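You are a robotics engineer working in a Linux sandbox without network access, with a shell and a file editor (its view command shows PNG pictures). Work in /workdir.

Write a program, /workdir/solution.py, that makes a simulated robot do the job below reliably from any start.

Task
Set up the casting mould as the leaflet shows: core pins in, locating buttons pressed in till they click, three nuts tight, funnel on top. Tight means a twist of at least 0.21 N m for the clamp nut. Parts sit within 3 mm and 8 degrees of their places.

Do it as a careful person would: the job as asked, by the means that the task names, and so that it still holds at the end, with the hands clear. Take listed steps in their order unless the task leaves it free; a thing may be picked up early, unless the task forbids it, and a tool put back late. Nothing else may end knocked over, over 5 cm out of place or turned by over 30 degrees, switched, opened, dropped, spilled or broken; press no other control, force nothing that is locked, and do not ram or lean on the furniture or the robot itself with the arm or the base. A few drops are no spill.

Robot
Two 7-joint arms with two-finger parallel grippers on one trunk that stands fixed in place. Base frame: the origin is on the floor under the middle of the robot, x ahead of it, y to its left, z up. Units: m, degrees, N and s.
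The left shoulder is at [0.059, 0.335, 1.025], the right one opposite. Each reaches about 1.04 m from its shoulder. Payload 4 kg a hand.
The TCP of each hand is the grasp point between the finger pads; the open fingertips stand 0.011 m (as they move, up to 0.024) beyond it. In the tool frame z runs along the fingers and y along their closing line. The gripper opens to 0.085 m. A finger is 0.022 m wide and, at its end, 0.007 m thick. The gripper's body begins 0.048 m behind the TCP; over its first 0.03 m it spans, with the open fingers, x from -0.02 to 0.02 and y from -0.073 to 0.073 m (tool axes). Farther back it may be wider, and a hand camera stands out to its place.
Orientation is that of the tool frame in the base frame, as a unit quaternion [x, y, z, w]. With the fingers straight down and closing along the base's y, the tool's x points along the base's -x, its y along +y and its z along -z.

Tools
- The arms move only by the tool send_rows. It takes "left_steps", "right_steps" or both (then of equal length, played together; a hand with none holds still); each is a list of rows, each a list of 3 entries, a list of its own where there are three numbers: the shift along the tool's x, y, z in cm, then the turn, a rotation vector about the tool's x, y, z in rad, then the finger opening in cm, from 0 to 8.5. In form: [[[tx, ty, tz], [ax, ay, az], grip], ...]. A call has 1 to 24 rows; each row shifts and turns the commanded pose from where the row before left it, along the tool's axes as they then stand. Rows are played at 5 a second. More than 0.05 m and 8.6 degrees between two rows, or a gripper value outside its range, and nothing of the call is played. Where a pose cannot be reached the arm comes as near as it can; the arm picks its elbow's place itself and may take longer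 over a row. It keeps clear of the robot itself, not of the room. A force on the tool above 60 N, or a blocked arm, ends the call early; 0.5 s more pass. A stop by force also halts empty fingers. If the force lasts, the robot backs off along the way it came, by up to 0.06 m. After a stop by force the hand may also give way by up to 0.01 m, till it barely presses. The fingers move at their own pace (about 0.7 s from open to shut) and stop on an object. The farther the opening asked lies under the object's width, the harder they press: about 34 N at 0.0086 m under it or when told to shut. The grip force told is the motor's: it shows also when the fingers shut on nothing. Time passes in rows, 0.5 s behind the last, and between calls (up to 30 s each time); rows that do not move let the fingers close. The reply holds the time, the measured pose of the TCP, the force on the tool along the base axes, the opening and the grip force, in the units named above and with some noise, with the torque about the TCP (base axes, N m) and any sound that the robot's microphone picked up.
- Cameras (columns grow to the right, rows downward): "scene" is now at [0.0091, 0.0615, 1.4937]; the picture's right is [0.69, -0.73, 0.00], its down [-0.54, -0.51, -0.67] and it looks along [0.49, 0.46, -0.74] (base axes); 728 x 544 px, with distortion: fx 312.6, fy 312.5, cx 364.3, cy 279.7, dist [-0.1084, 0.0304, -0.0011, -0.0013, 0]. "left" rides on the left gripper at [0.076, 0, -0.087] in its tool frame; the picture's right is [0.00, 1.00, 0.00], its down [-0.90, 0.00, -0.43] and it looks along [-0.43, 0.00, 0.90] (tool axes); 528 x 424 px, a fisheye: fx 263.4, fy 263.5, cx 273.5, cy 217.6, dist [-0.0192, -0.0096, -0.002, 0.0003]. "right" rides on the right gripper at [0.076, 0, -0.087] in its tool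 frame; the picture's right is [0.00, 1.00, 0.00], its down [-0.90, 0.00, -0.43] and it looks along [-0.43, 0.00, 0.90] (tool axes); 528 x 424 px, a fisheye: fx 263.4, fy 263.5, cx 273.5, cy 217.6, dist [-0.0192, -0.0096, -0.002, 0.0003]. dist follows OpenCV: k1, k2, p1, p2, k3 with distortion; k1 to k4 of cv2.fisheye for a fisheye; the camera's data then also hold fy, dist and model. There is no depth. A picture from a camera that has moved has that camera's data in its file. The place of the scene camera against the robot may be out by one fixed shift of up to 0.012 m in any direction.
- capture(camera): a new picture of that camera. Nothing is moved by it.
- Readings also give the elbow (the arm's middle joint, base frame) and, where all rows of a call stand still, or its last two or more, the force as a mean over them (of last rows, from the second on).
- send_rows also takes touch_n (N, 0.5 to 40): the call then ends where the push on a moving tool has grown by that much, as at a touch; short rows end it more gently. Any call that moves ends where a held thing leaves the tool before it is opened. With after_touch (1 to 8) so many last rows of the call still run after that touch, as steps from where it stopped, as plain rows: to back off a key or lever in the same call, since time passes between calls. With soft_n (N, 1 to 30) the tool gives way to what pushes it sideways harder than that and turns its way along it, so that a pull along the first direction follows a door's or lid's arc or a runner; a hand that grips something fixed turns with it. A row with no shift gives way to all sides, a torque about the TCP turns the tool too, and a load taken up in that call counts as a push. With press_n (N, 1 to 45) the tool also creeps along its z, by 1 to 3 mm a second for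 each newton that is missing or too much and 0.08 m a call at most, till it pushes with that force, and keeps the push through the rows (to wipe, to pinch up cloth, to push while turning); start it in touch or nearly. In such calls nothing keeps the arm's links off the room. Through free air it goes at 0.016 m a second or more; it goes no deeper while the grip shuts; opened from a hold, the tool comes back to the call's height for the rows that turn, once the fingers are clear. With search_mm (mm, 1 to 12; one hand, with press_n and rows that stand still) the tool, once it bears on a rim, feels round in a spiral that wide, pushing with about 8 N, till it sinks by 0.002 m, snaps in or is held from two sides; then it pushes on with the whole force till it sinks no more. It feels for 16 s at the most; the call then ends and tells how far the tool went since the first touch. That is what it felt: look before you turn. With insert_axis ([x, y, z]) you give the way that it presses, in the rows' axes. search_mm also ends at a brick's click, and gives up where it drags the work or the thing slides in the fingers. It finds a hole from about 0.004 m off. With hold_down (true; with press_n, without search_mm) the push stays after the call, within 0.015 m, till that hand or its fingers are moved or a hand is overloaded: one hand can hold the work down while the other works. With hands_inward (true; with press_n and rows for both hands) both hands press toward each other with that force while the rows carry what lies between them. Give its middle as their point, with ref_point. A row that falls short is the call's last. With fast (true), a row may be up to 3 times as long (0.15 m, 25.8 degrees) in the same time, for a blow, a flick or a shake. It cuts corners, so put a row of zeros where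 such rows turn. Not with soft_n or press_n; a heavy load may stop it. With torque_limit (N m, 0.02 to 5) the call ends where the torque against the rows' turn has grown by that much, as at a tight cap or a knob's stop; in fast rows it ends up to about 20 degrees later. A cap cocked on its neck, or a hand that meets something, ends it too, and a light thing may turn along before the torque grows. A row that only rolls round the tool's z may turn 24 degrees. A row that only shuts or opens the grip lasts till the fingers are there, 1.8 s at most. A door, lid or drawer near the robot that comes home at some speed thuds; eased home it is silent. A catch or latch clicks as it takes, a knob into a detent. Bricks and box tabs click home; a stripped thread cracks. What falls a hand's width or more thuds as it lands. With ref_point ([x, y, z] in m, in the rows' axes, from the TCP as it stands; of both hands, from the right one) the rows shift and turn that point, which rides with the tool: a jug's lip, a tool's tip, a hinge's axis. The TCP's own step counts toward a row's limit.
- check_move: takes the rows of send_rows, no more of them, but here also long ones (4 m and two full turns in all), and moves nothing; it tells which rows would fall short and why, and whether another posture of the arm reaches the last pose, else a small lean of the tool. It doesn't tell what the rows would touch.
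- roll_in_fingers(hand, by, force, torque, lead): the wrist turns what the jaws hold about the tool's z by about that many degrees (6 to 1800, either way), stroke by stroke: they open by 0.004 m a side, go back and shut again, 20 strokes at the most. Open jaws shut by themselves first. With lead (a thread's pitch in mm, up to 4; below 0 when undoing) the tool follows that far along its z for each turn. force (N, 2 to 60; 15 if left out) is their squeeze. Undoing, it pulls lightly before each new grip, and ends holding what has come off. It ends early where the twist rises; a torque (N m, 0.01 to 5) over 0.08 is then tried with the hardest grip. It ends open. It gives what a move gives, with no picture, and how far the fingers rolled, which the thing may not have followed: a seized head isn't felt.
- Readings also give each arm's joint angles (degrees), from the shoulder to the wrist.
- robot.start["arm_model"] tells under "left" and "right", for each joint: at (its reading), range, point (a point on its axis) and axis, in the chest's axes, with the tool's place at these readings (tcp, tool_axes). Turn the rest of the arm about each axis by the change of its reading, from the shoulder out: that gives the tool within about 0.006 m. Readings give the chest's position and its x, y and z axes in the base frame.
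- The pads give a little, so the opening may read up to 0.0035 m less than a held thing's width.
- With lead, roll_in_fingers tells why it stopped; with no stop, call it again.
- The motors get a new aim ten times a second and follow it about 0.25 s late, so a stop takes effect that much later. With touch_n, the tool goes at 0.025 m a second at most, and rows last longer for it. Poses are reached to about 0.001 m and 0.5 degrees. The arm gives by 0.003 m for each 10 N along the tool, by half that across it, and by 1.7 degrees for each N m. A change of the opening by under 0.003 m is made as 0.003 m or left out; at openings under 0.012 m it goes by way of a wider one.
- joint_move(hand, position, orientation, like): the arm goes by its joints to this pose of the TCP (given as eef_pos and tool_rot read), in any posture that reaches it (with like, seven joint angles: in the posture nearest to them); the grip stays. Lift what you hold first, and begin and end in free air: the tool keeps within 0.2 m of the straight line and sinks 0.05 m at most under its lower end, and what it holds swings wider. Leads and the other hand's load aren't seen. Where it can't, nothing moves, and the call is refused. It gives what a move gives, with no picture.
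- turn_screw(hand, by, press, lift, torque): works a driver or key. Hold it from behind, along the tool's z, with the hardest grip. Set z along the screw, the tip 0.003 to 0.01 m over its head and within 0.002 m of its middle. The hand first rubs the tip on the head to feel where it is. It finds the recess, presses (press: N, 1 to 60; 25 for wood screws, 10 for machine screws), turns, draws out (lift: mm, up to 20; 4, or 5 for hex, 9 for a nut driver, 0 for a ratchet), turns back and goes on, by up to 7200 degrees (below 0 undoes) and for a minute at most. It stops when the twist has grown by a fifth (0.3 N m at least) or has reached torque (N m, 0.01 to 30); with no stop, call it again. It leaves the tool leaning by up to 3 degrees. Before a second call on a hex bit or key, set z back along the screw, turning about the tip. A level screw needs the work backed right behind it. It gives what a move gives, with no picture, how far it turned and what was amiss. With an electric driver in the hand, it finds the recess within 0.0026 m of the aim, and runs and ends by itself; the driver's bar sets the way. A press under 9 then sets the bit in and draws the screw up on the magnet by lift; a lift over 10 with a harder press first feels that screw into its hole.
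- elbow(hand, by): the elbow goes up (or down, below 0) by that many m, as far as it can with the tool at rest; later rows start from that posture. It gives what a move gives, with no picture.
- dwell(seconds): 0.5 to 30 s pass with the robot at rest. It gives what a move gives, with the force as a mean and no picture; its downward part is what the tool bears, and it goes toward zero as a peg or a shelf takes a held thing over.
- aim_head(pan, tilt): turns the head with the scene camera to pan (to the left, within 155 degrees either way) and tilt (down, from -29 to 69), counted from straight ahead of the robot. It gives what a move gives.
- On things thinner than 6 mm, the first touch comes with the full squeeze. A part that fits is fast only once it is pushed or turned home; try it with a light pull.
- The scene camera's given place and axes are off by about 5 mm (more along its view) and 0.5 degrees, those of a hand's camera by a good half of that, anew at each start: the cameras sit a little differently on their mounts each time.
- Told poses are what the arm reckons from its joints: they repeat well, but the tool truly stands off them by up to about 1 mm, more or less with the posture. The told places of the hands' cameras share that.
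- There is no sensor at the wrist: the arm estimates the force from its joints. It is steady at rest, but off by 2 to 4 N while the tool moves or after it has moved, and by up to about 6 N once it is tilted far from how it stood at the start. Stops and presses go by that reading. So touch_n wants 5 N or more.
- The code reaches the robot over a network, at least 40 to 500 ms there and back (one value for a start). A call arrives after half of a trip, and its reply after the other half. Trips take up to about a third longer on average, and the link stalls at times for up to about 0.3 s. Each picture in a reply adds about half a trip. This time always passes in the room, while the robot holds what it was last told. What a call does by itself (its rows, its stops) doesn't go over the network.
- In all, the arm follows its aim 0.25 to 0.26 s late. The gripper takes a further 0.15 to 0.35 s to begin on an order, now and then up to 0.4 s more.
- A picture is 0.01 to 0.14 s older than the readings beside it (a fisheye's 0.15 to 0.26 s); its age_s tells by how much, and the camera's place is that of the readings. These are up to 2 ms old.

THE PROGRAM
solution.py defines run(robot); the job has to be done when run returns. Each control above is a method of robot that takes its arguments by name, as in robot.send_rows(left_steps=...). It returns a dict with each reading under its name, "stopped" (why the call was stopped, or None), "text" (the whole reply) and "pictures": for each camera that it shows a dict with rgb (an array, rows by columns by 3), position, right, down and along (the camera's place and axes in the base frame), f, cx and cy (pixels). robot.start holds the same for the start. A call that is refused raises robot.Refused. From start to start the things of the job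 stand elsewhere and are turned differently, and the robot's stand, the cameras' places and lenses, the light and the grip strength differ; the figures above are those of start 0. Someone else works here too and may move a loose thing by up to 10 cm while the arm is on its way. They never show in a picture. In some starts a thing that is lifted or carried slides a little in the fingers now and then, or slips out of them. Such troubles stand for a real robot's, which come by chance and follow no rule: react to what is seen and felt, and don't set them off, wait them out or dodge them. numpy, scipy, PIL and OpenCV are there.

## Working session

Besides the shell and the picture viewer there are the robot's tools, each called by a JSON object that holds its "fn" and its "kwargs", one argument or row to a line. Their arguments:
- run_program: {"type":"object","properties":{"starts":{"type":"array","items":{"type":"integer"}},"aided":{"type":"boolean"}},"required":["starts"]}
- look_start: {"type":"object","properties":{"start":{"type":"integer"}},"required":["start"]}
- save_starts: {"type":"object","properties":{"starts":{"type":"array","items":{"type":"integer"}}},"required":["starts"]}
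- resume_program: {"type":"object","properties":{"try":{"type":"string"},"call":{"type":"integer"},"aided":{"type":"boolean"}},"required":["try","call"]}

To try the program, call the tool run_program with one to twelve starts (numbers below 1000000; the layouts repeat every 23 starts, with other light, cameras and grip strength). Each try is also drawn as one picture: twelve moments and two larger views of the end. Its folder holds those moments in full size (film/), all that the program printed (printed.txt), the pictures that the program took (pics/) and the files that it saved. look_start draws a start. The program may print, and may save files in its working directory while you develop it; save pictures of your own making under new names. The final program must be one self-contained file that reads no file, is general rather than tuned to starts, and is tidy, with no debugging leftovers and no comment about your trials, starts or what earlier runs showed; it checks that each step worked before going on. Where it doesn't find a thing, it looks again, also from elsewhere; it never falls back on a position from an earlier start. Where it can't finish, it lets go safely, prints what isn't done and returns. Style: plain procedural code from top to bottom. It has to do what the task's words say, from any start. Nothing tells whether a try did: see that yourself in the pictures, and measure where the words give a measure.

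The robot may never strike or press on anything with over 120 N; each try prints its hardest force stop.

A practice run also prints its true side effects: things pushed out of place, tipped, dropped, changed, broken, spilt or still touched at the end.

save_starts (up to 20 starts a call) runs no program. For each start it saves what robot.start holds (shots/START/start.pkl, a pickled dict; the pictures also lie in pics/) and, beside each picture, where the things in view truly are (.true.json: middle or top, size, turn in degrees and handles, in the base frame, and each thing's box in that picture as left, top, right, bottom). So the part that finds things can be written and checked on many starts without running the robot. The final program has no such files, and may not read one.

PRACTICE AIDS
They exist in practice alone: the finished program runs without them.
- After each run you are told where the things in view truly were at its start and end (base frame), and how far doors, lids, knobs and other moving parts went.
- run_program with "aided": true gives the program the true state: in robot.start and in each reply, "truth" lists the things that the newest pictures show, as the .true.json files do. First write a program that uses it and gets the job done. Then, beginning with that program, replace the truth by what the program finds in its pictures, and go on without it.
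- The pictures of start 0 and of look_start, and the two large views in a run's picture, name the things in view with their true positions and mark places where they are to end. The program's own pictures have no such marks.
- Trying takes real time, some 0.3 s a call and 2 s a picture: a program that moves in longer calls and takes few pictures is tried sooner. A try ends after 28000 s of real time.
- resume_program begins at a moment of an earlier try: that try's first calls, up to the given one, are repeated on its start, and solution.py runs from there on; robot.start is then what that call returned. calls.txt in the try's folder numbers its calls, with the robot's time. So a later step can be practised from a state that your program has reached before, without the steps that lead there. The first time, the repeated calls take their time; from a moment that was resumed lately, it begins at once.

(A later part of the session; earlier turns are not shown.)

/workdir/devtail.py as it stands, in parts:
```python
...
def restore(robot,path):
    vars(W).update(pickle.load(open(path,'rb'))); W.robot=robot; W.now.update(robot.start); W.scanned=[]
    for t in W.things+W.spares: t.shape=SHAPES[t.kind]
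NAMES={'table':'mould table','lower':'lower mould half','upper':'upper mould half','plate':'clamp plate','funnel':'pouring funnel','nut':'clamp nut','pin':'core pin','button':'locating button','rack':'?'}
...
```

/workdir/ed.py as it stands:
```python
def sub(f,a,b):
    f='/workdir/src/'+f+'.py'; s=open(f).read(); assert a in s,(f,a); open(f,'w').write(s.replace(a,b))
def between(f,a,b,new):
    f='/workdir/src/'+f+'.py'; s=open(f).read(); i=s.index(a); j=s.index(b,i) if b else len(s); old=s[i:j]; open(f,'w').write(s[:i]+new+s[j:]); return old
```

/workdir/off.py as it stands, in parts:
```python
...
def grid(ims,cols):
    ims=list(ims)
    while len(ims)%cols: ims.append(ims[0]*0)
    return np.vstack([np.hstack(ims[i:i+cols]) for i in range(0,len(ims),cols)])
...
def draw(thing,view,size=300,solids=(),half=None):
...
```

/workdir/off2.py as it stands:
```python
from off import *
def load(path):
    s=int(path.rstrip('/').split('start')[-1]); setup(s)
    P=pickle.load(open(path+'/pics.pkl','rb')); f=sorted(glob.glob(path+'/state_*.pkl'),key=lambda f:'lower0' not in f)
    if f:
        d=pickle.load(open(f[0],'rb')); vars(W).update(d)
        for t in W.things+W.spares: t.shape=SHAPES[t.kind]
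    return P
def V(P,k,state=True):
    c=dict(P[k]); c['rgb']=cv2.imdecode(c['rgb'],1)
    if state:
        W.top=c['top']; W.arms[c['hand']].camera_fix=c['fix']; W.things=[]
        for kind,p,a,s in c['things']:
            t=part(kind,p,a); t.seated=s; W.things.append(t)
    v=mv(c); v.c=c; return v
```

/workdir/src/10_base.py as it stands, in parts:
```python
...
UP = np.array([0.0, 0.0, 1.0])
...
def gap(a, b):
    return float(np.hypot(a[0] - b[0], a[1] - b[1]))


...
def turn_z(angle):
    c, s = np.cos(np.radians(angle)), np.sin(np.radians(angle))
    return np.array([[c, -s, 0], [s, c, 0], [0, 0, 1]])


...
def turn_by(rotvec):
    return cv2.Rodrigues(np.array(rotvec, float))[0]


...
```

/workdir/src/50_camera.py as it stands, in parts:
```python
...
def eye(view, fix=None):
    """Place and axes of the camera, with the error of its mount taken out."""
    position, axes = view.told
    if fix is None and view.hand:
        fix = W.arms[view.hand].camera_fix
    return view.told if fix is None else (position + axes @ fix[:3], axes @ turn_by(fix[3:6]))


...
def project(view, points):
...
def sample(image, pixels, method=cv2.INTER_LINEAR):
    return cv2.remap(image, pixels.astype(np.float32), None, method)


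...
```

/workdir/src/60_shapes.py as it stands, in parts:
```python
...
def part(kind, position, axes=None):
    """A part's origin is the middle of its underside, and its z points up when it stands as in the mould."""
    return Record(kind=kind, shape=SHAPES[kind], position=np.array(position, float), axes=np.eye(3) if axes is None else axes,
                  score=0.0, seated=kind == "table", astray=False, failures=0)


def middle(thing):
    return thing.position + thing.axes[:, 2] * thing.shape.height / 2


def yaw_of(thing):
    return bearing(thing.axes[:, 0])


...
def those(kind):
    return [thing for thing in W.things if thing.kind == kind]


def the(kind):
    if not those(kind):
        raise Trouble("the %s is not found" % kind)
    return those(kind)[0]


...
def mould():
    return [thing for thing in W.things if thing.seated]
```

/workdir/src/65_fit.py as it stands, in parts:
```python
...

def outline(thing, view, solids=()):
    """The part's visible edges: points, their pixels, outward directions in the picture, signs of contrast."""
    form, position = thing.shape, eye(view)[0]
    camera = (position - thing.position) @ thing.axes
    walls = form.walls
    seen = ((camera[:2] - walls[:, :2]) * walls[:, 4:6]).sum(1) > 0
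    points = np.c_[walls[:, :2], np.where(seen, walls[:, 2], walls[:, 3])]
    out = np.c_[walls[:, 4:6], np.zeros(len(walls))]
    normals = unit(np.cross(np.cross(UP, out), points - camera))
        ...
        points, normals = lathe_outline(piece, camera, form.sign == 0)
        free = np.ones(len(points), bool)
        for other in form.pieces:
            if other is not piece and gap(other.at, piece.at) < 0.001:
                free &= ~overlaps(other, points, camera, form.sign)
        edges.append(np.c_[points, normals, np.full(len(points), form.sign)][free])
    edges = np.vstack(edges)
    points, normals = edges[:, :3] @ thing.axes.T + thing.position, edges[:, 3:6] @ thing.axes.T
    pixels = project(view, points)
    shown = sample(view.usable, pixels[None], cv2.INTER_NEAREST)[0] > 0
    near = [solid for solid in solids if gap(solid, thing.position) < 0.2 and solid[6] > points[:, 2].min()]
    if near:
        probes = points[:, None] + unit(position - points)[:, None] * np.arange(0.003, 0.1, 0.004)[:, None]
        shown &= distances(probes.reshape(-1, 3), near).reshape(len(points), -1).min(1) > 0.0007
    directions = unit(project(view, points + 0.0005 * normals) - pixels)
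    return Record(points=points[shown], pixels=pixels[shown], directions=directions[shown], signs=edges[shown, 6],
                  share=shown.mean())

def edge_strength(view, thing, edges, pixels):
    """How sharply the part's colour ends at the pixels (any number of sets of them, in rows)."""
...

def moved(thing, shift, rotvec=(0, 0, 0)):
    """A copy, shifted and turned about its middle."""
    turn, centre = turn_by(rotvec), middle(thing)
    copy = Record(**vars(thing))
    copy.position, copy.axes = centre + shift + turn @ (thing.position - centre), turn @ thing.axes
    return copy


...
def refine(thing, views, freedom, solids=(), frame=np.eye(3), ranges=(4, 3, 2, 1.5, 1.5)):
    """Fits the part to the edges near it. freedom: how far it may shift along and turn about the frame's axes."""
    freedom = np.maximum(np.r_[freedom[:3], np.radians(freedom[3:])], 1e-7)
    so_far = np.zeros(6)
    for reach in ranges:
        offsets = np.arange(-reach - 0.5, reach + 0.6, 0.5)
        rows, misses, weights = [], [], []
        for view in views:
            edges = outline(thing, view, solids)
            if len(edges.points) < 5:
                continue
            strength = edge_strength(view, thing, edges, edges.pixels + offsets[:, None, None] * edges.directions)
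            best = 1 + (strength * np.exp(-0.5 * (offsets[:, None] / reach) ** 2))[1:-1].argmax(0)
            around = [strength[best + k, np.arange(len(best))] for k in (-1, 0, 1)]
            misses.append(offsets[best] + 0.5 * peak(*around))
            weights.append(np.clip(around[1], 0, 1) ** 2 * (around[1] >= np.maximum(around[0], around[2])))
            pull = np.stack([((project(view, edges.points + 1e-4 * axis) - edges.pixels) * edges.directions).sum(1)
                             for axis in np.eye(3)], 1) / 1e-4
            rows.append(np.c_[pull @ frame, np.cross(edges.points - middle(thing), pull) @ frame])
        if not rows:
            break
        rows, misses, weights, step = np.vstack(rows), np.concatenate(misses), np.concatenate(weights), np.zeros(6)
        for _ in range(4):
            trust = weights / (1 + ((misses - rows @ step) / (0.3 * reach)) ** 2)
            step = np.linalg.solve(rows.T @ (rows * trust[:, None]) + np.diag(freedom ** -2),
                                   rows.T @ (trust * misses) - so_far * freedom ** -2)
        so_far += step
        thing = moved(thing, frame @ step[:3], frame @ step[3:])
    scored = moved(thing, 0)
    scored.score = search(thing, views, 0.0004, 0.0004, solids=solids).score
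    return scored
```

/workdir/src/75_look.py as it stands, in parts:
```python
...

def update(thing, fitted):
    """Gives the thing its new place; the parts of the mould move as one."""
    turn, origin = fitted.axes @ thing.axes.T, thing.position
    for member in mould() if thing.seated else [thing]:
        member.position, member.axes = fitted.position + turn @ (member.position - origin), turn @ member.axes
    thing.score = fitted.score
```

View /workdir/v/a.png

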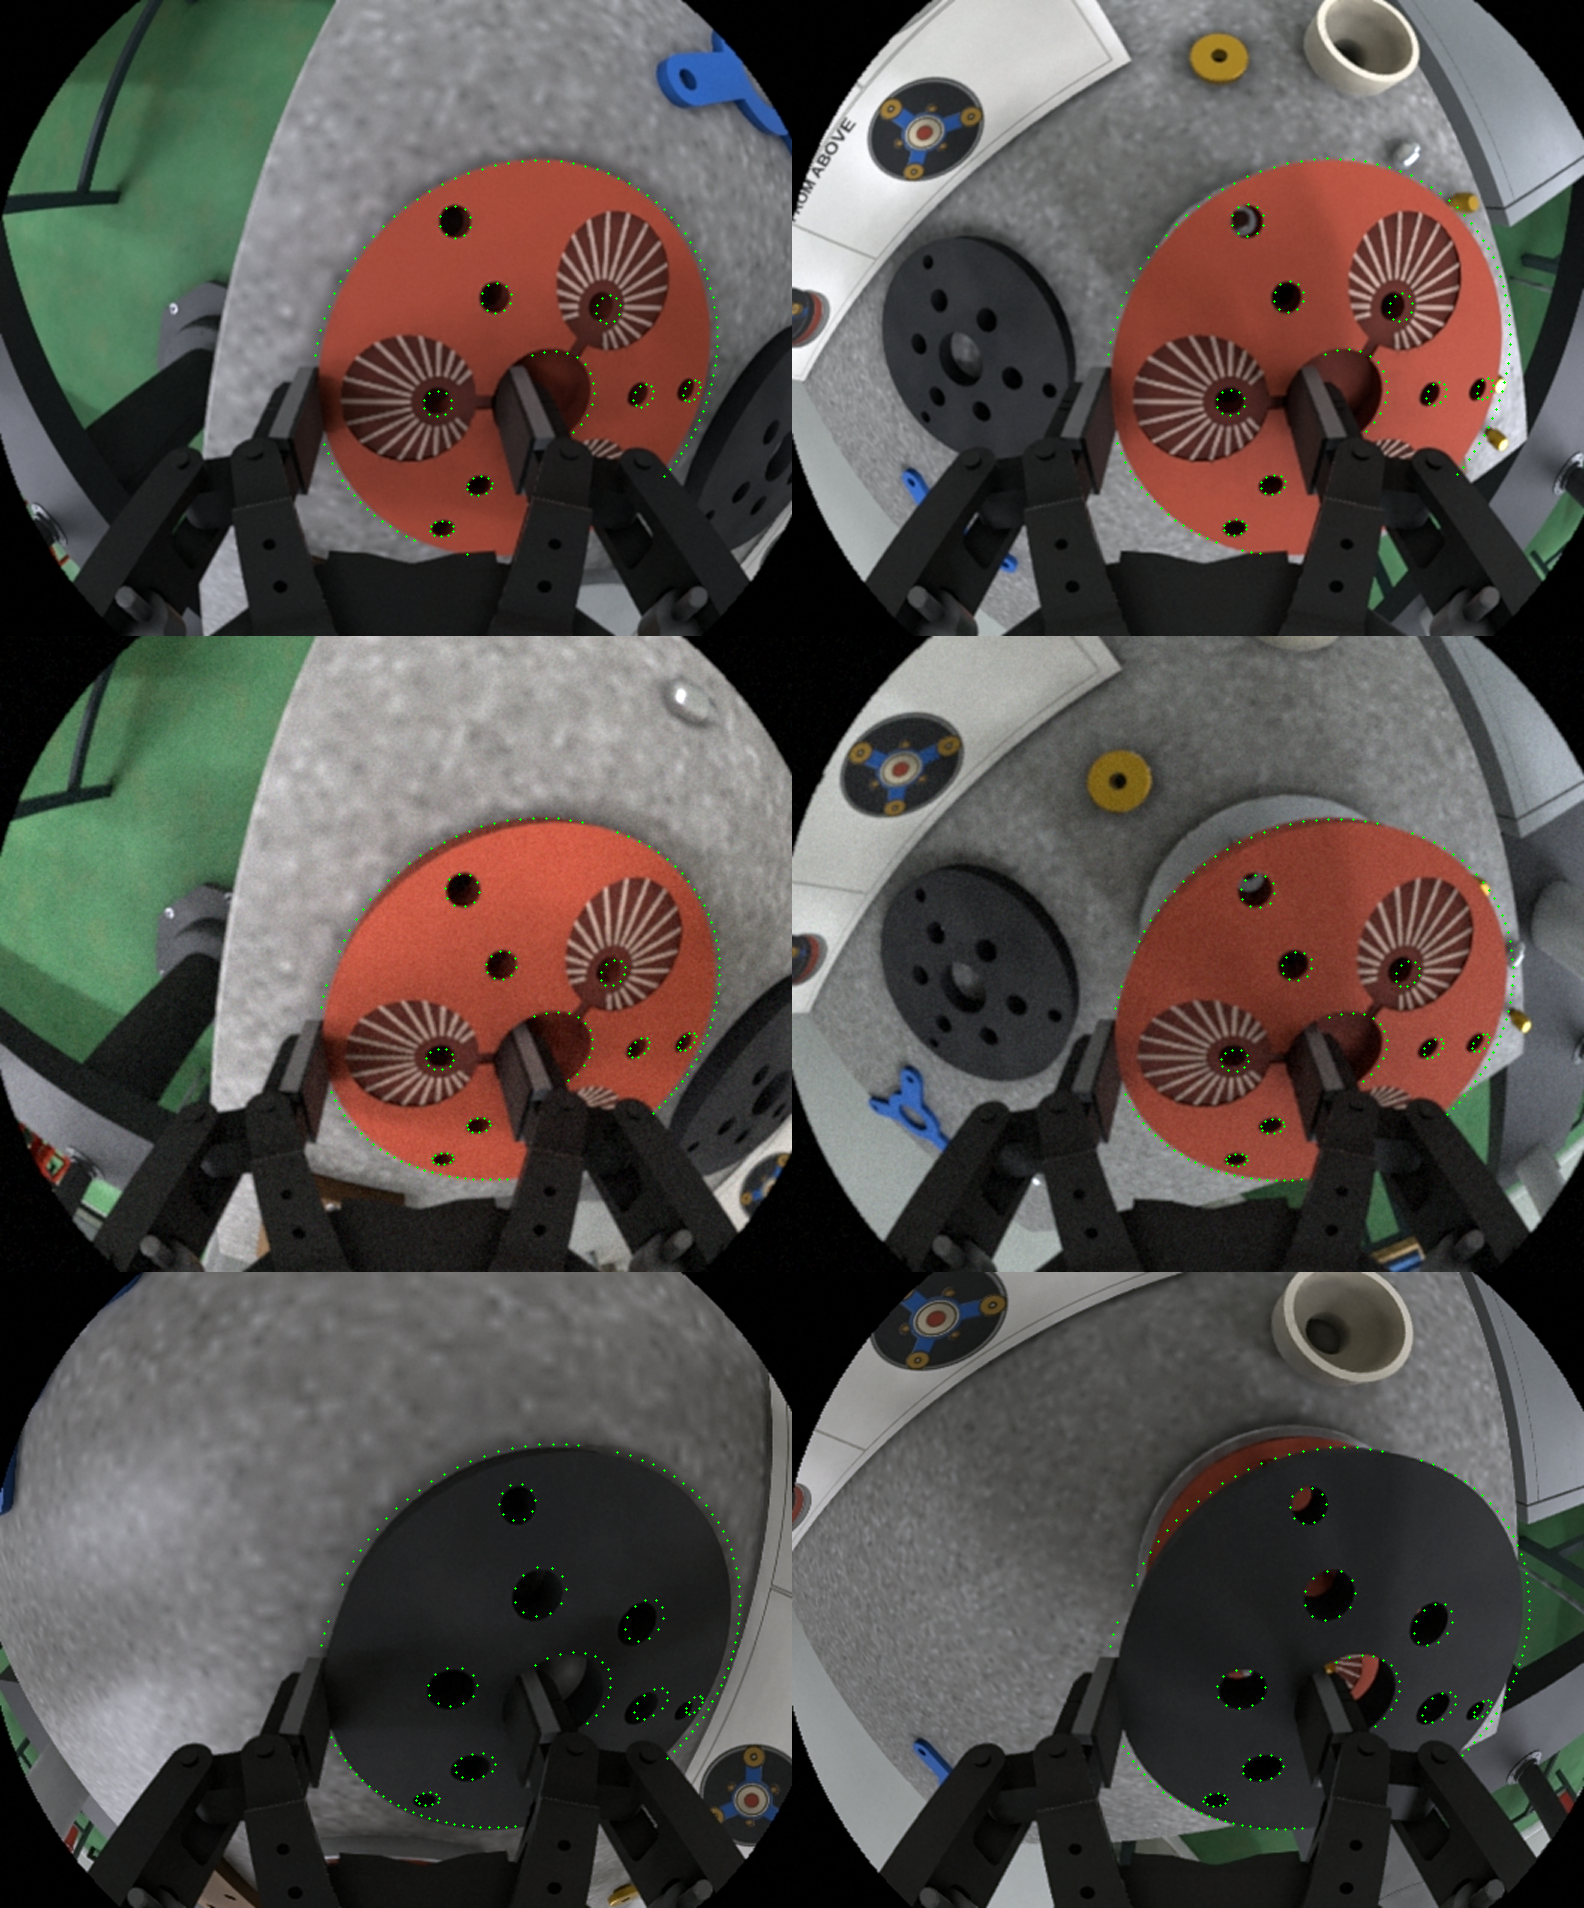

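```bash
cd /workdir && cat > t_u.py <<'E'
from off2 import *
np.set_printoptions(suppress=True,linewidth=200,precision=1)
for run,kind,ks in (('029_start3','lower',(20,22,23,24,25)),('029_start1','lower',(13,15,16,17,18)),('029_start22','lower',(13,15,16,17)),('029_start22','upper',(96,98,99,100)),('029_start22','plate',(106,108,109,110))):
    P=load('runs/'+run)
    for k in ks:
        v=V(P,k); c=v.c
        if c['held']:
            kind,p,a=c['held']; t=part(kind,c['tool'][0]+c['tool'][1]@p,c['tool'][1]@a)
        else:
            t=the(kind)
        fr=turn_z(c['pose'][3])
        f=refine(t,[v],[0.003,0.003,0.004,3,3,3],frame=fr,ranges=(8,6,4,3,2,1.5,1.5))
        T=[x for x in c['truth'] if x['name']==NAMES[kind]][0]
        print(run,kind,k,'%.2f'%f.score,'shift',(middle(f)-middle(t))@fr*1000,'turn',np.degrees(Rotation.from_matrix(f.axes@t.axes.T).as_rotvec())@fr,'true-f',(np.array(T['centre'])-middle(f))@fr*1000,T['tilt'],T['foot_top_z'],'cam-h %.0f'%((eye(v)[0][2]-t.position[2])*1000),'w %.1f'%(c['width']*1000), 'ring at',(t.position-c['tool'][0])@fr*1000)
    print(c['fix'][:3]*1000,np.degrees(c['fix'][3:]))
E
python3 t_u.py
```

```text
029_start3 lower 20 0.83 shift [-0.4 -0.1  0.4] turn [-0.4 -0.1  0.5] true-f [ 0.7  1.  -0.4] 0 [0.87, 0.886] cam-h 219 w 0.0 ring at [ -45.8    0.  -133. ]
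029_start3 lower 22 0.83 shift [ 1.1  0.3 -0.7] turn [-0.2 -0.1  0.4] true-f [ 0.2 -0.7  0.6] 0 [0.87, 0.886] cam-h 160 w 76.3 ring at [ -3.   44.5 -59.9]
029_start3 lower 23 0.74 shift [ 0.  -0.1 -2.1] turn [-1.6 -0.5  0. ] true-f [-0.3  0.5  2. ] 0 [0.87, 0.886] cam-h 127 w 58.1 ring at [ -2.   44.6 -26.4]
029_start3 lower 24 0.80 shift [ 0.8 -0.6 -2.5] turn [-1.3 -0.6 -0.4] true-f [-0.2  0.1  3. ] 0 [0.955, 0.972] cam-h 126 w 58.1 ring at [ -2.3  44.8 -26.3]
029_start3 lower 25 0.80 shift [-0.  -0.3  1.2] turn [-0.7  1.6  0. ] true-f [-0.3  0.2  2.3] 3 [0.937, 0.964] cam-h 131 w 58.4 ring at [ -2.4  45.  -28.6]
[ 0.5  1.9 -0.8] [-0.5 -0.1 -0. ]
029_start1 lower 13 0.84 shift [ 0.1  0.7 -0.2] turn [-0.   0.1 -0.8] true-f [ 0.2 -0.7  0.6] 0 [0.87, 0.886] cam-h 224 w 0.0 ring at [ -45.    -0.3 -134.9]
029_start1 lower 15 0.83 shift [-0.2  0.1  0.2] turn [ 0.2 -0.  -0.2] true-f [-0.1 -0.7  0.3] 0 [0.87, 0.886] cam-h 148 w 75.6 ring at [ -0.1  43.8 -59.1]
029_start1 lower 16 0.79 shift [ 0.5  0.3 -1.4] turn [-0.7 -0.7 -0.2] true-f [-1.3  0.2  1.8] 0 [0.87, 0.886] cam-h 115 w 58.3 ring at [  0.4  45.  -25.6]
029_start1 lower 17 0.79 shift [ 0.5 -1.  -2. ] turn [-0.5 -0.5 -0.5] true-f [-1.8  0.7  1.9] 0 [0.954, 0.971] cam-h 115 w 58.3 ring at [  0.5  45.1 -25.6]
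029_start1 lower 18 0.79 shift [-0.4  0.1  0.5] turn [-0.2  0.2  0.3] true-f [-1.4  0.1  2.3] 2 [0.954, 0.975] cam-h 120 w 58.3 ring at [  0.9  44.1 -29. ]
[-0.8 -3.7 -4.6] [-0.1  0.1  0.2]
029_start22 lower 13 0.86 shift [0.5 0.5 0.3] turn [-0.   0.1  0.2] true-f [ 0.1  0.  -0.1] 0 [0.87, 0.886] cam-h 218 w 0.0 ring at [ -44.3   -0.3 -134.3]
029_start22 lower 15 0.83 shift [0.4 0.2 0.1] turn [-0.   0.1 -0.2] true-f [-0.5 -0.2  0.1] 0 [0.87, 0.886] cam-h 142 w 75.2 ring at [  0.1  44.9 -58.7]
029_start22 lower 16 0.76 shift [ 0.9  0.6 -1.2] turn [-0.8 -0.6 -0.7] true-f [-1.5 -0.9  1.4] 0 [0.87, 0.886] cam-h 109 w 58.4 ring at [  0.4  43.8 -25.3]
029_start22 lower 17 0.79 shift [-0.3  0.5 -5.2] turn [-1.8 -0.6  0.9] true-f [-0.6 -0.9  1.5] 1 [0.949, 0.97] cam-h 109 w 58.7 ring at [  0.9  44.  -25.5]
[-1.8 -2.8  2.2] [ 0.1 -0.1  0.1]
029_start22 upper 96 0.89 shift [-0.  -0.3 -0.2] turn [-0.2  0.2  0.2] true-f [-0.7 -0.6  0.4] 0 [0.87, 0.886] cam-h 218 w 75.9 ring at [ -44.7    0.2 -135.5]
029_start22 upper 98 0.85 shift [0.7 0.3 0.2] turn [-0.   0.1  0.1] true-f [-0.1  0.2  0. ] 0 [0.87, 0.886] cam-h 141 w 75.9 ring at [  0.1  43.9 -57.3]
029_start22 upper 99 0.70 shift [ 1.6 -1.  -1.3] turn [-1.9 -0.5 -1. ] true-f [-0.8  1.3  1.5] 0 [0.87, 0.886] cam-h 107 w 56.1 ring at [ -0.1  45.3 -23.3]
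029_start22 upper 100 0.61 shift [ 0.4 -0.7 -0.9] turn [-2.  -0.2 -0.9] true-f [-1.1  1.2  0.8] 0 [0.956, 0.973] cam-h 107 w 56.1 ring at [  1.1  44.7 -23.3]
[-1.8 -2.8  2.2] [ 0.1 -0.1  0.1]
029_start22 plate 106 0.89 shift [-0.1  0.5  0. ] turn [ 0.  -0.3  0.1] true-f [-13.7  -4.5   0.2] 0 [0.87, 0.878] cam-h 211 w 75.9 ring at [ -44.9    0.8 -127.8]
029_start22 plate 108 0.84 shift [ 0.1 -0.3 -0. ] turn [ 0.2 -0.3  0.1] true-f [-12.6  -7.    0.2] 0 [0.87, 0.878] cam-h 145 w 30.7 ring at [  0.7  22.4 -61.2]
029_start22 plate 109 0.78 shift [0.9 0.3 0.2] turn [ 0.  -0.  -1.7] true-f [-12.7  -6.9  -0. ] 0 [0.87, 0.878] cam-h 109 w 15.5 ring at [ -0.4  23.  -25.5]
029_start22 plate 110 0.83 shift [-0.5 -0.5  0.2] turn [-0.1  0.3 -0.1] true-f [-12.   -6.    0.2] 0 [0.956, 0.965] cam-h 109 w 15.5 ring at [  0.7  23.2 -25.7]
[-1.8 -2.8  2.2] [ 0.1 -0.1  0.1]
```

```bash
cd /workdir && cat > t_v.py <<'E'
from off2 import *
from scipy.optimize import minimize
np.set_printoptions(suppress=True,linewidth=200,precision=1)
ims=[]
for run,kind,ks in (('029_start3','lower',(22,23,24)),('029_start1','lower',(16,17)),('029_start22','lower',(16,)),('029_start22','upper',(98,99,100))):
    P=load('runs/'+run)
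    for k in ks:
        v=V(P,k); c=v.c
        if c['held']:
            kind,p,a=c['held']; t=part(kind,c['tool'][0]+c['tool'][1]@p,c['tool'][1]@a)
        else:
            t=the(kind)
        fr=turn_z(c['pose'][3])
        def mk(x):
            f=moved(t,fr@np.r_[x[:2],0]/1000,np.radians(x[2])*UP)
            f.axes=fr@np.diag([1+x[3]/75,1+x[4]/75,1])@fr.T@f.axes
            return f
        def cost(x,bl=0):
            f=mk(x); e=outline(f,v)
            offs=np.array([0]) if not bl else np.array([-2,-1,0,1,2])*bl
            return -np.tanh(edge_strength(v,f,e,e.pixels+offs[:,None,None]*e.directions)).mean()
        x=np.zeros(5)
        for bl in (1.5,0.6,0): x=minimize(cost,x,args=(bl,),method='Nelder-Mead',options=dict(initial_simplex=x+np.vstack([np.zeros(5),np.eye(5)*(0.4+bl)]),xatol=0.02,fatol=1e-4)).x
        f=mk(x); f.score=-cost(x); T=[x for x in c['truth'] if x['name']==NAMES[kind]][0]
        print(run,kind,k,'%.2f (%.2f)'%(-cost(x),-cost(0*x)),x,'true-f',(np.array(T['centre'])-middle(f))@fr*1000,T['size'],c['width'])
        ims.append(draw(f,v,500))
cv2.imwrite('v/a.png',grid(ims,3))
E
python3 t_v.py; grep -n "upper\|lower" runs/029_start22/printed.txt | grep -i "slip\|not get"; sed -n '470,490p' runs/029_start22/calls.txt | cut -c1-200
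```

```text
029_start3 lower 22 0.91 (0.87) [ 0.6 -0.2  0.5 -0.2 -0.4] true-f [ 0.7 -0.2 -0.1] [0.15, 0.15, 0.016] 0.0763
029_start3 lower 23 0.89 (0.55) [-0.8 -1.3  0.4 -0.4 -3.2] true-f [ 0.6  1.7 -0.1] [0.15, 0.15, 0.016] 0.0581
029_start3 lower 24 0.94 (0.56) [-0.1 -1.7  0.3 -0.2 -3.3] true-f [0.7 1.2 0.6] [0.15, 0.15, 0.016] 0.0581
029_start1 lower 16 0.90 (0.80) [-0.6 -0.9  0.  -0.4 -2.3] true-f [-0.2  1.4  0.4] [0.15, 0.15, 0.016] 0.0583
029_start1 lower 17 0.90 (0.61) [-1.  -2.   0.2 -0.4 -2.9] true-f [-0.3  1.7 -0.1] [0.15, 0.15, 0.016] 0.0583
029_start22 lower 16 0.88 (0.70) [-0.2 -0.3 -0.4 -0.5 -2.3] true-f [-0.4  0.1  0.2] [0.15, 0.15, 0.016] 0.0584
029_start22 upper 98 0.93 (0.91) [0.9 0.3 0.  0.4 0.2] true-f [-0.3  0.2  0.2] [0.15, 0.15, 0.016] 0.0759
029_start22 upper 99 0.96 (0.42) [ 1.5 -1.7 -1.2  0.6 -3.4] true-f [-0.7  2.   0.2] [0.15, 0.15, 0.016] 0.0561
029_start22 upper 100 0.87 (0.45) [ 0.5 -0.7 -0.6  0.3 -3.8] true-f [-1.1  1.2 -0.2] [0.15, 0.15, 0.016] 0.0561
15:lower 1: the lower slipped out of the fingers
105:upper 1: the fingers did not get the upper
109:upper 1: the fingers did not get the upper
470 754.4 s send_rows
471 755.6 s send_rows
472 756.8 s send_rows
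473 758.0 s send_rows
474 759.1 s send_rows
475 760.3 s send_rows
476 762.5 s send_rows
477 764.1 s send_rows
478 765.7 s send_rows
479 767.4 s send_rows
480 768.5 s dwell
481 768.6 s capture
482 773.4 s send_rows
483 774.5 s dwell
484 774.5 s capture
485 779.1 s send_rows
486 780.2 s dwell
487 780.3 s capture
488 783.2 s send_rows
489 784.4 s send_rows
490 785.6 s send_rows
```

View /workdir/v/a.png

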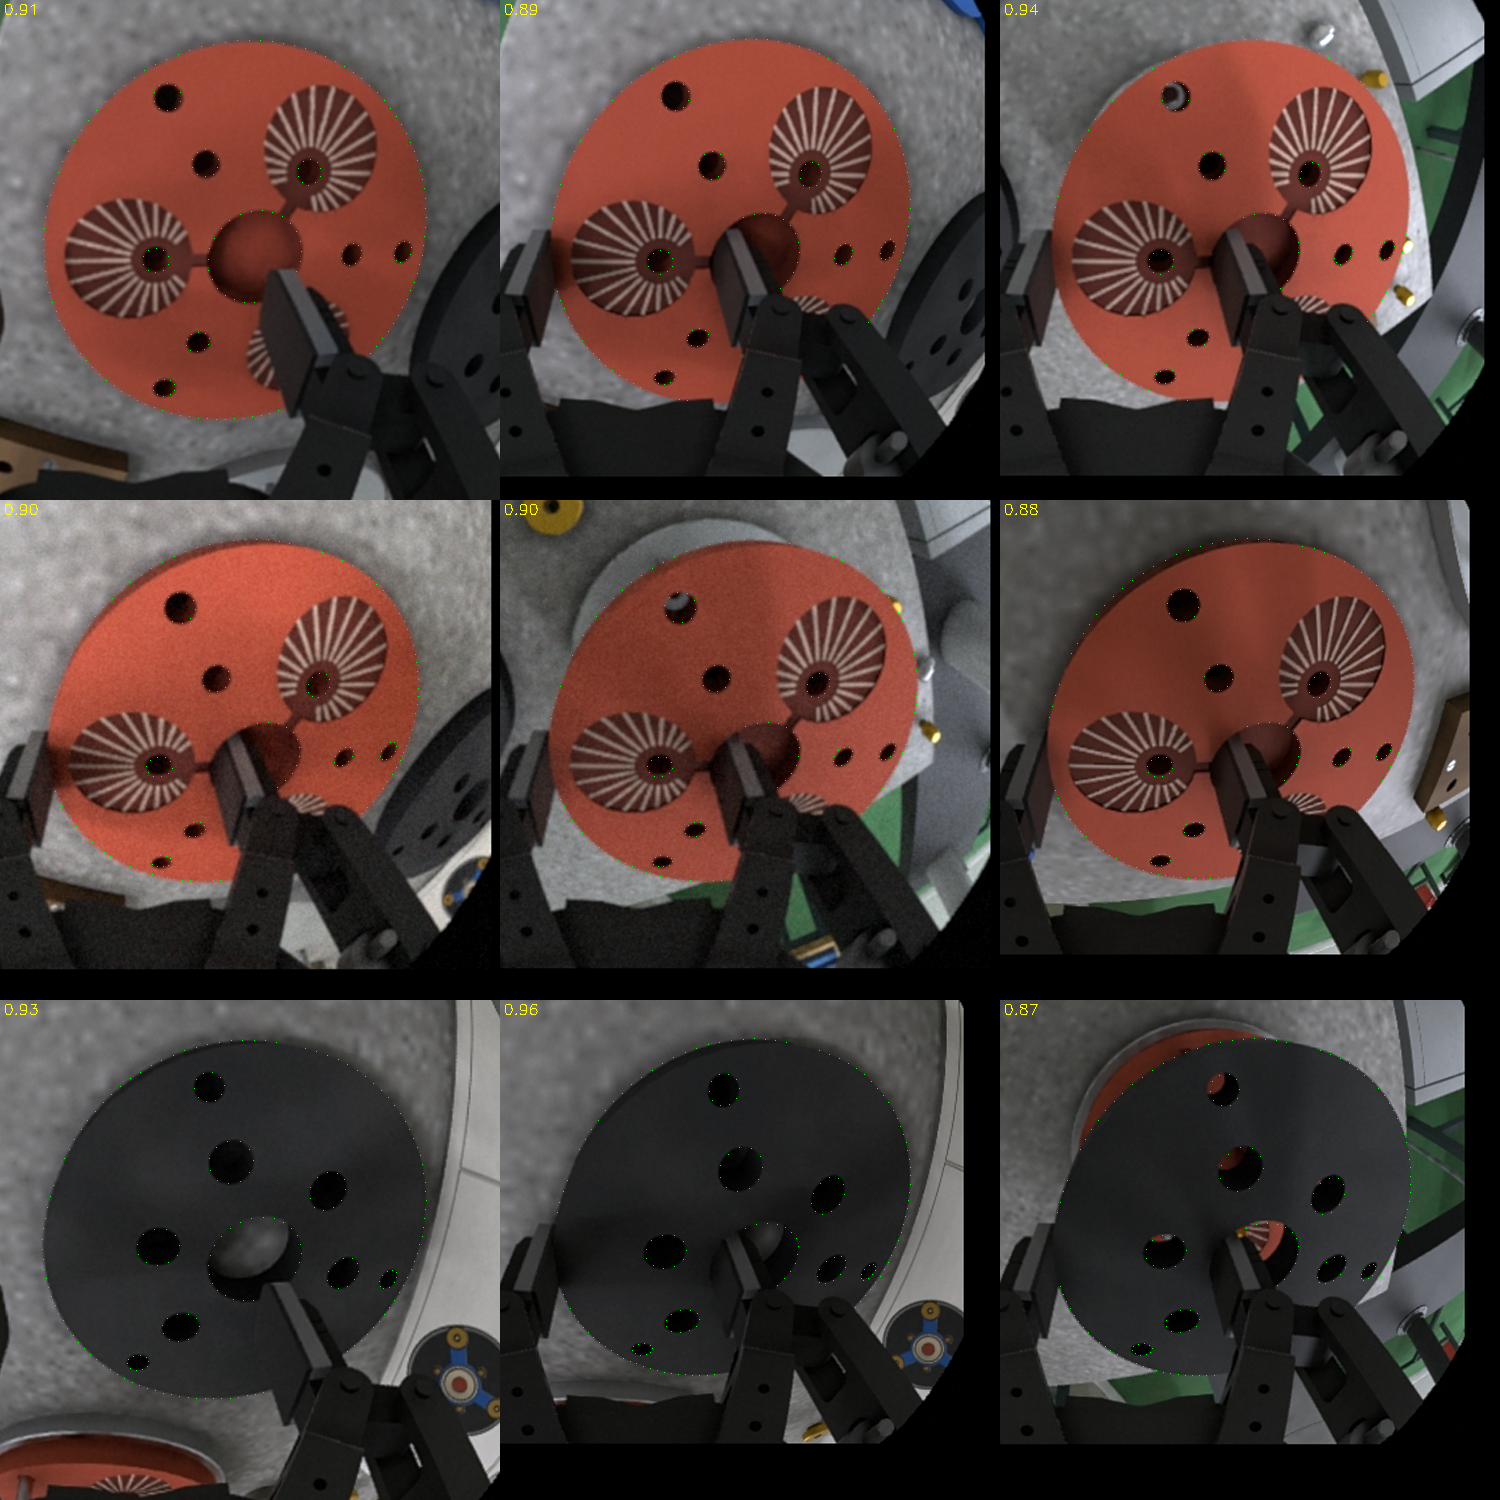

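```bash
cd /workdir && cat > t_w.py <<'E'
from off2 import *
ims=[]
for run,items in (('029_start22',[('pin',22),('pin',23),('pin',24),('pin',28),('pin',29),('pin',30),('pin',34),('pin',35),('pin',36),('button',66),('button',67),('button',68),('button',72),('button',73),('button',74),('button',86),('button',87),('button',88),('nut',113),('nut',114),('nut',115),('button',62),('button',63),('button',83)]),):
    P=load('runs/'+run)
    for kind,k in items:
        v=V(P,k); c=v.c
        if c['held']:
            kind,p,a=c['held']; t=part(kind,c['tool'][0]+c['tool'][1]@p,c['tool'][1]@a)
        else:
            t=min(those(kind),key=lambda t:gap(t.position,c['tool'][0]))
        t.score=k/100
        v2=Record(**vars(v)); v2.rgb=v.rgb*(0.75+0.25*v.usable[...,None])
        ims.append(draw(t,v2,260,half=42 if kind!='nut' else 60))
cv2.imwrite('v/a.png',grid(ims,6))
E
python3 t_w.py
```

```text
(no output)
```

View /workdir/v/a.png

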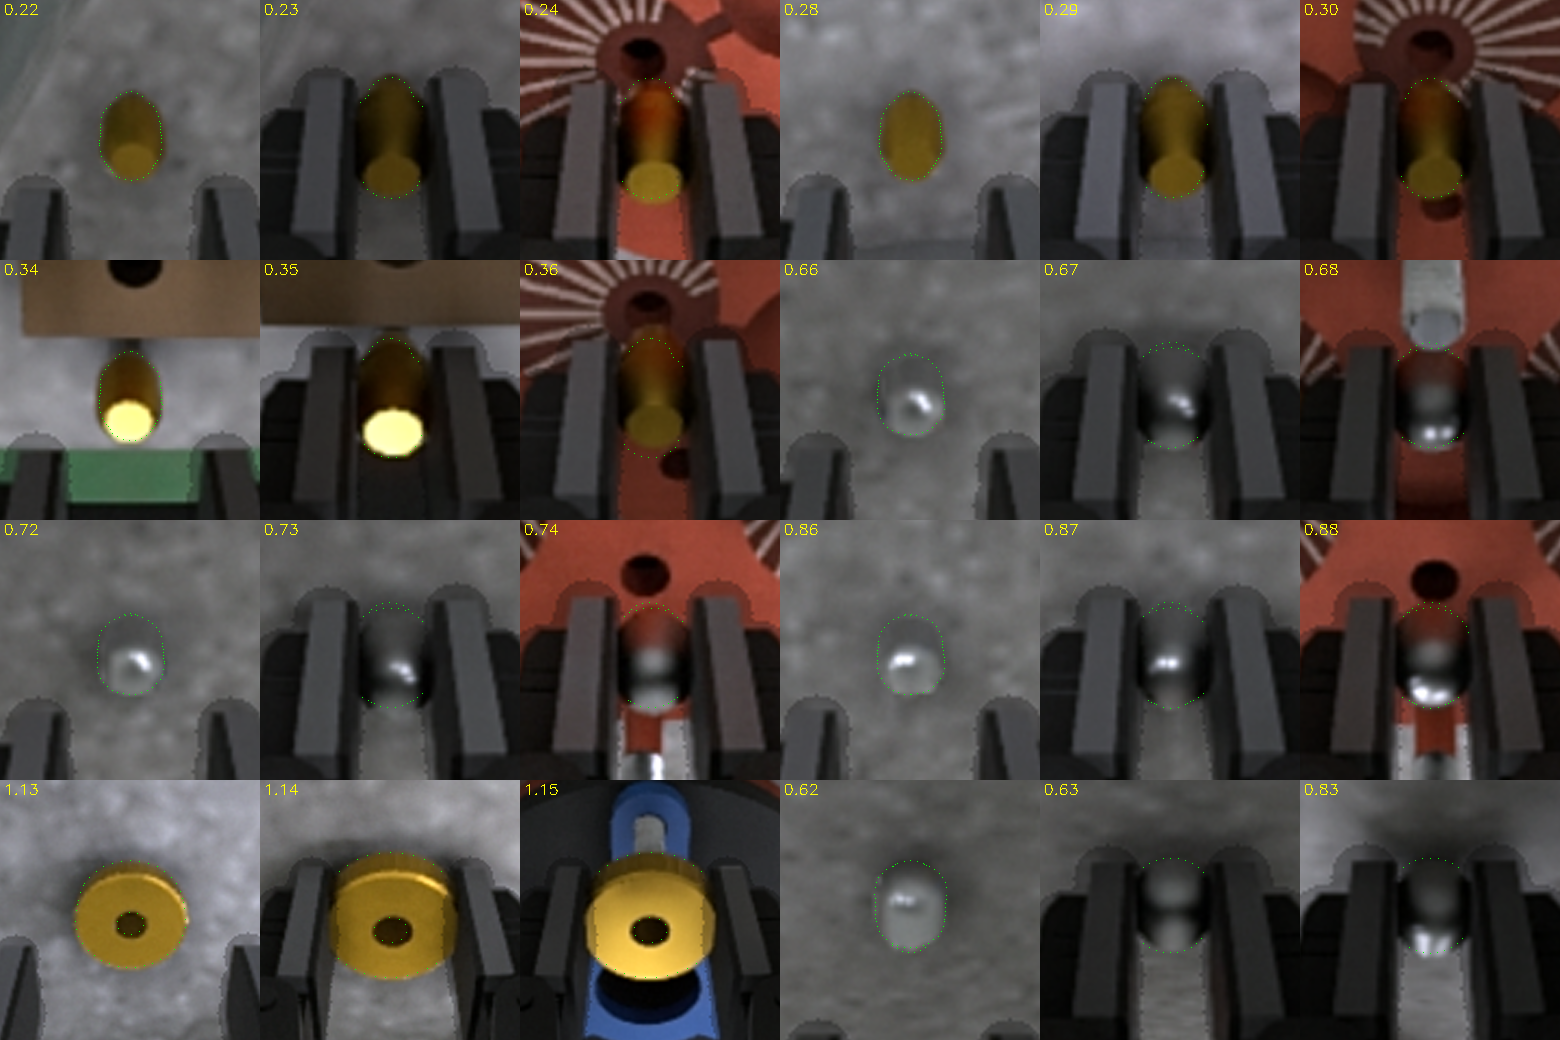

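```bash
cd /workdir && python3 - <<'E'
from ed import *
sub('60_shapes','score=0.0, seated=kind == "table", astray=False, failures=0)','score=0.0, squash=0.0, seated=kind == "table", astray=False, failures=0)')
sub('65_fit','''def outline(thing, view, solids=()):''','''def squashing(view, points):
    """The way that the points of a rubber part go as the fingers squash it."""
    position, axes = view.tool
    return np.outer((position - points) @ axes[:, 1], axes[:, 1])


def outline(thing, view, solids=()):''')
sub('65_fit','''    pixels = project(view, points)
    shown = sample(view.usable''','''    points += thing.squash * squashing(view, points)
    pixels = project(view, points)
    shown = sample(view.usable''')
sub('65_fit','''def moved(thing, shift, rotvec=(0, 0, 0)):
    """A copy, shifted and turned about its middle."""
    turn, centre = turn_by(rotvec), middle(thing)''','''def moved(thing, shift, rotvec=(0, 0, 0), about=None):
    """A copy, shifted and turned about its middle or another point."""
    turn, centre = turn_by(rotvec), middle(thing) if about is None else about''')
sub('65_fit','''np.radians(freedom[3:])], 1e-7)
    so_far = np.zeros(6)''','''np.radians(freedom[3:]), thing.squash / 2], 1e-7)
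    so_far = np.zeros(7)''')
sub('65_fit','''np.cross(edges.points - middle(thing), pull) @ frame])''','''np.cross(edges.points - middle(thing), pull) @ frame,
                              (pull * squashing(view, edges.points)).sum(1)])''')
sub('65_fit','np.concatenate(weights), np.zeros(6)','np.concatenate(weights), np.zeros(7)')
sub('65_fit','''frame @ step[3:])
''','''frame @ step[3:6])
        thing.squash += step[6]
''')
between('75_look','def update(thing, fitted):',None,'''def update(thing, fitted):
    """Gives the thing its new place; the parts of the mould move as one."""
    turn, origin = turn_z(yaw_of(fitted) - yaw_of(thing)), thing.position
    for member in mould() if thing.seated else ():
        member.position, member.axes = fitted.position + turn @ (member.position - origin), turn @ member.axes
    thing.position, thing.axes, thing.score, thing.squash = fitted.position.copy(), fitted.axes, fitted.score, fitted.squash
''')
E
sed -i 's/t.shape=SHAPES\[t.kind\]/t.shape=SHAPES[t.kind]; t.squash=0.0/' off.py off2.py devtail.py
cat > t_v.py <<'E'
from off2 import *
np.set_printoptions(suppress=True,linewidth=200,precision=1)
for run,kind,ks in (('029_start3','lower',range(23,32)),('029_start1','lower',range(16,23)),('029_start22','lower',(16,17,18)),('029_start22','upper',range(99,105))):
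    P=load('runs/'+run)
    for k in ks:
        v=V(P,k); c=v.c; tcp,ax=c['tool']
        if c['held']:
            kind,p,a=c['held']; t=part(kind,tcp+ax@p,ax@a)
            t=part(kind,t.position,turn_z(yaw_of(t)))
        else:
            t=the(kind)
        fr=turn_z(c['pose'][3]); t.squash=0.04; t0=time.time()
        starts=[moved(t,-sag*UP,fr@np.radians([r,p,0]),tcp) for sag in (0,) for r in (-5,0,5) for p in (-8,0,8)]
        F=[refine(s,[v],[0.002,0.002,0.003,3,3,3],frame=fr,ranges=(12,8,6,4,3,2,1.5)) for s in starts]
        f=max(F,key=lambda f:f.score); f=refine(f,[v],[0.002,0.002,0.003,3,3,3],frame=fr)
        T=[x for x in c['truth'] if x['name']==NAMES[kind]][0]; tb=[x for x in c['truth'] if x['name']=='mould table'][0]
        print(run[4:],k,'%.2f'%f.score,sum(g.score>f.score-0.05 for g in F),'sq %.1f'%(f.squash*100),'in hand',(middle(f)-tcp)@fr*1000,'turn',np.degrees(Rotation.from_matrix(f.axes@t.axes.T).as_rotvec())@fr,'true-f',(np.array(T['centre'])-middle(f))@fr*1000,T['tilt'],'h',T['centre'][2]*1000-892,'rel',(np.array(T['centre'])-tb['centre'])[:2]@fr[:2,:2]*1000,'%.1f'%(time.time()-t0))
E
python3 t_v.py
```

```text
start3 23 0.79 9 sq 3.7 in hand [ -2.3  45.3 -18.8] turn [-0.3  0.   0.3] true-f [ 0.1 -0.3  0.3] 0 h -14.0 rel [-194.4  -34.5] 0.1
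start3 24 0.84 9 sq 3.8 in hand [ -2.   45.1 -18.7] turn [-0.1 -0.1  0.1] true-f [ 0.2 -0.8  1. ] 0 h 72.0 rel [ 1.  -0.3] 0.1
start3 25 0.84 9 sq 3.8 in hand [ -2.6  45.4 -17.2] turn [1.2 2.7 0.4] true-f [-0.1 -0.6  0.1] 3 h 58.0 rel [0.3 1. ] 0.1
start3 26 0.84 9 sq 4.0 in hand [ -2.7  45.2 -18.5] turn [-0.4  2.5  0.5] true-f [-0.5 -0.5  1. ] 3 h 75.0 rel [-0.7  1.2] 0.1
start3 27 0.84 9 sq 4.0 in hand [ -2.7  45.5 -17.1] turn [1.1 2.6 0.5] true-f [-0.1 -0.4  0.2] 3 h 58.0 rel [0.3 1. ] 0.1
start3 28 0.84 9 sq 4.0 in hand [ -3.1  44.9 -18.6] turn [-0.5  2.6  0.5] true-f [-0.  -0.8  0.5] 3 h 74.0 rel [-1.   0.3] 0.1
start3 29 0.85 9 sq 3.9 in hand [ -2.7  45.4 -17.4] turn [1.2 2.6 0.4] true-f [-0.5 -0.7  0.3] 3 h 58.0 rel [0.3 1. ] 0.1
start3 30 0.85 9 sq 3.9 in hand [ -3.   45.1 -17.3] turn [1.2 2.9 0.4] true-f [0.  0.  0.5] 4 h 58.0 rel [0.5 1.9] 0.1
start3 31 0.84 9 sq 3.9 in hand [ -3.1  45.2 -17.4] turn [1.1 3.8 0.4] true-f [-0.1 -0.2  0.3] 4 h 58.0 rel [0.5 1.9] 0.1
start1 16 0.80 9 sq 3.0 in hand [  0.2  45.8 -17.4] turn [-0. -0. -0.] true-f [-0.6 -0.2  0.2] 0 h -14.0 rel [-194.7  -33.6] 0.1
start1 17 0.81 9 sq 2.8 in hand [  0.2  45.  -18.3] turn [ 0.  -0.1  0.2] true-f [-1.1 -0.2  0.6] 0 h 70.0 rel [-0.9 -0.5] 0.1
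start1 18 0.81 9 sq 2.9 in hand [ -0.   44.8 -18.7] turn [-0.8  1.2  0.5] true-f [-0.9 -0.3  0.5] 2 h 72.0 rel [-1.4  0.4] 0.1
start1 19 0.81 9 sq -0.2 in hand [ -0.   45.2 -16.9] turn [5.4 0.3 0.6] true-f [-0.2 -0.8  0.4] 5 h 49.0 rel [0. 0.] 0.1
start1 20 0.81 9 sq -0.0 in hand [  0.2  45.3 -17. ] turn [ 5.2 -0.1  0.5] true-f [-0.7 -0.1  0.3] 5 h 43.0 rel [-0.5  0.9] 0.1
start1 21 0.80 9 sq -0.5 in hand [ -0.   45.4 -18.1] turn [ 4.7 -0.3  0.5] true-f [-0.7 -0.2  1.3] 5 h 43.0 rel [-0.5  0.9] 0.1
start1 22 0.80 9 sq -0.3 in hand [  0.1  45.5 -18. ] turn [ 4.5 -0.2  0.4] true-f [-0.7 -0.2  1. ] 4 h 43.0 rel [-0.5  0.9] 0.1
start22 16 0.78 9 sq 2.7 in hand [  0.7  44.9 -17.3] turn [-0.  -0.1 -0.4] true-f [-0.9 -1.4  0.2] 0 h -14.0 rel [ 128.  -150.1] 0.1
start22 17 0.81 9 sq 2.8 in hand [  0.1  44.8 -21.4] turn [-1.3  0.1  0.9] true-f [-0.1 -1.3  0.2] 1 h 68.0 rel [0.9 0.5] 0.1
start22 18 0.80 9 sq 2.5 in hand [  0.1  46.1 -15.5] turn [4.2 0.2 0.3] true-f [-0.9 -1.4 -0.6] 4 h 54.0 rel [-0.9 -0.5] 0.1
start22 99 0.86 9 sq 4.9 in hand [  0.8  45.3 -14.8] turn [-0.4  0.3 -1. ] true-f [ 0.   0.2 -0.3] 0 h -14.0 rel [-183.1   62.5] 0.1
start22 100 0.77 9 sq 5.3 in hand [  1.   46.3 -15. ] turn [-0.5  0.1 -0.1] true-f [-0.5 -1.1 -0.5] 0 h 72.0 rel [0. 0.] 0.1
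start22 101 0.62 5 sq 0.9 in hand [  0.1  45.7 -10. ] turn [ 6.9 -2.9  0.2] true-f [-0.9 -0.6  0.7] 8 h 49.0 rel [-0.9 -0.3] 0.1
start22 102 0.60 6 sq -0.2 in hand [  0.6  45.4 -10.5] turn [ 5.8 -1.6  0.3] true-f [-0.7 -0.   0.5] 6 h 45.0 rel [0. 0.] 0.1
start22 103 0.61 6 sq 0.1 in hand [  0.5  45.6 -10.6] turn [5.2 1.7 0.1] true-f [-0.3 -0.1 -0.2] 5 h 39.0 rel [0. 0.] 0.1
start22 104 0.62 6 sq 0.1 in hand [  0.6  45.6 -11.1] turn [4.9 2.2 0. ] true-f [-0.4  0.  -0.1] 5 h 39.0 rel [0. 0.] 0.1
```

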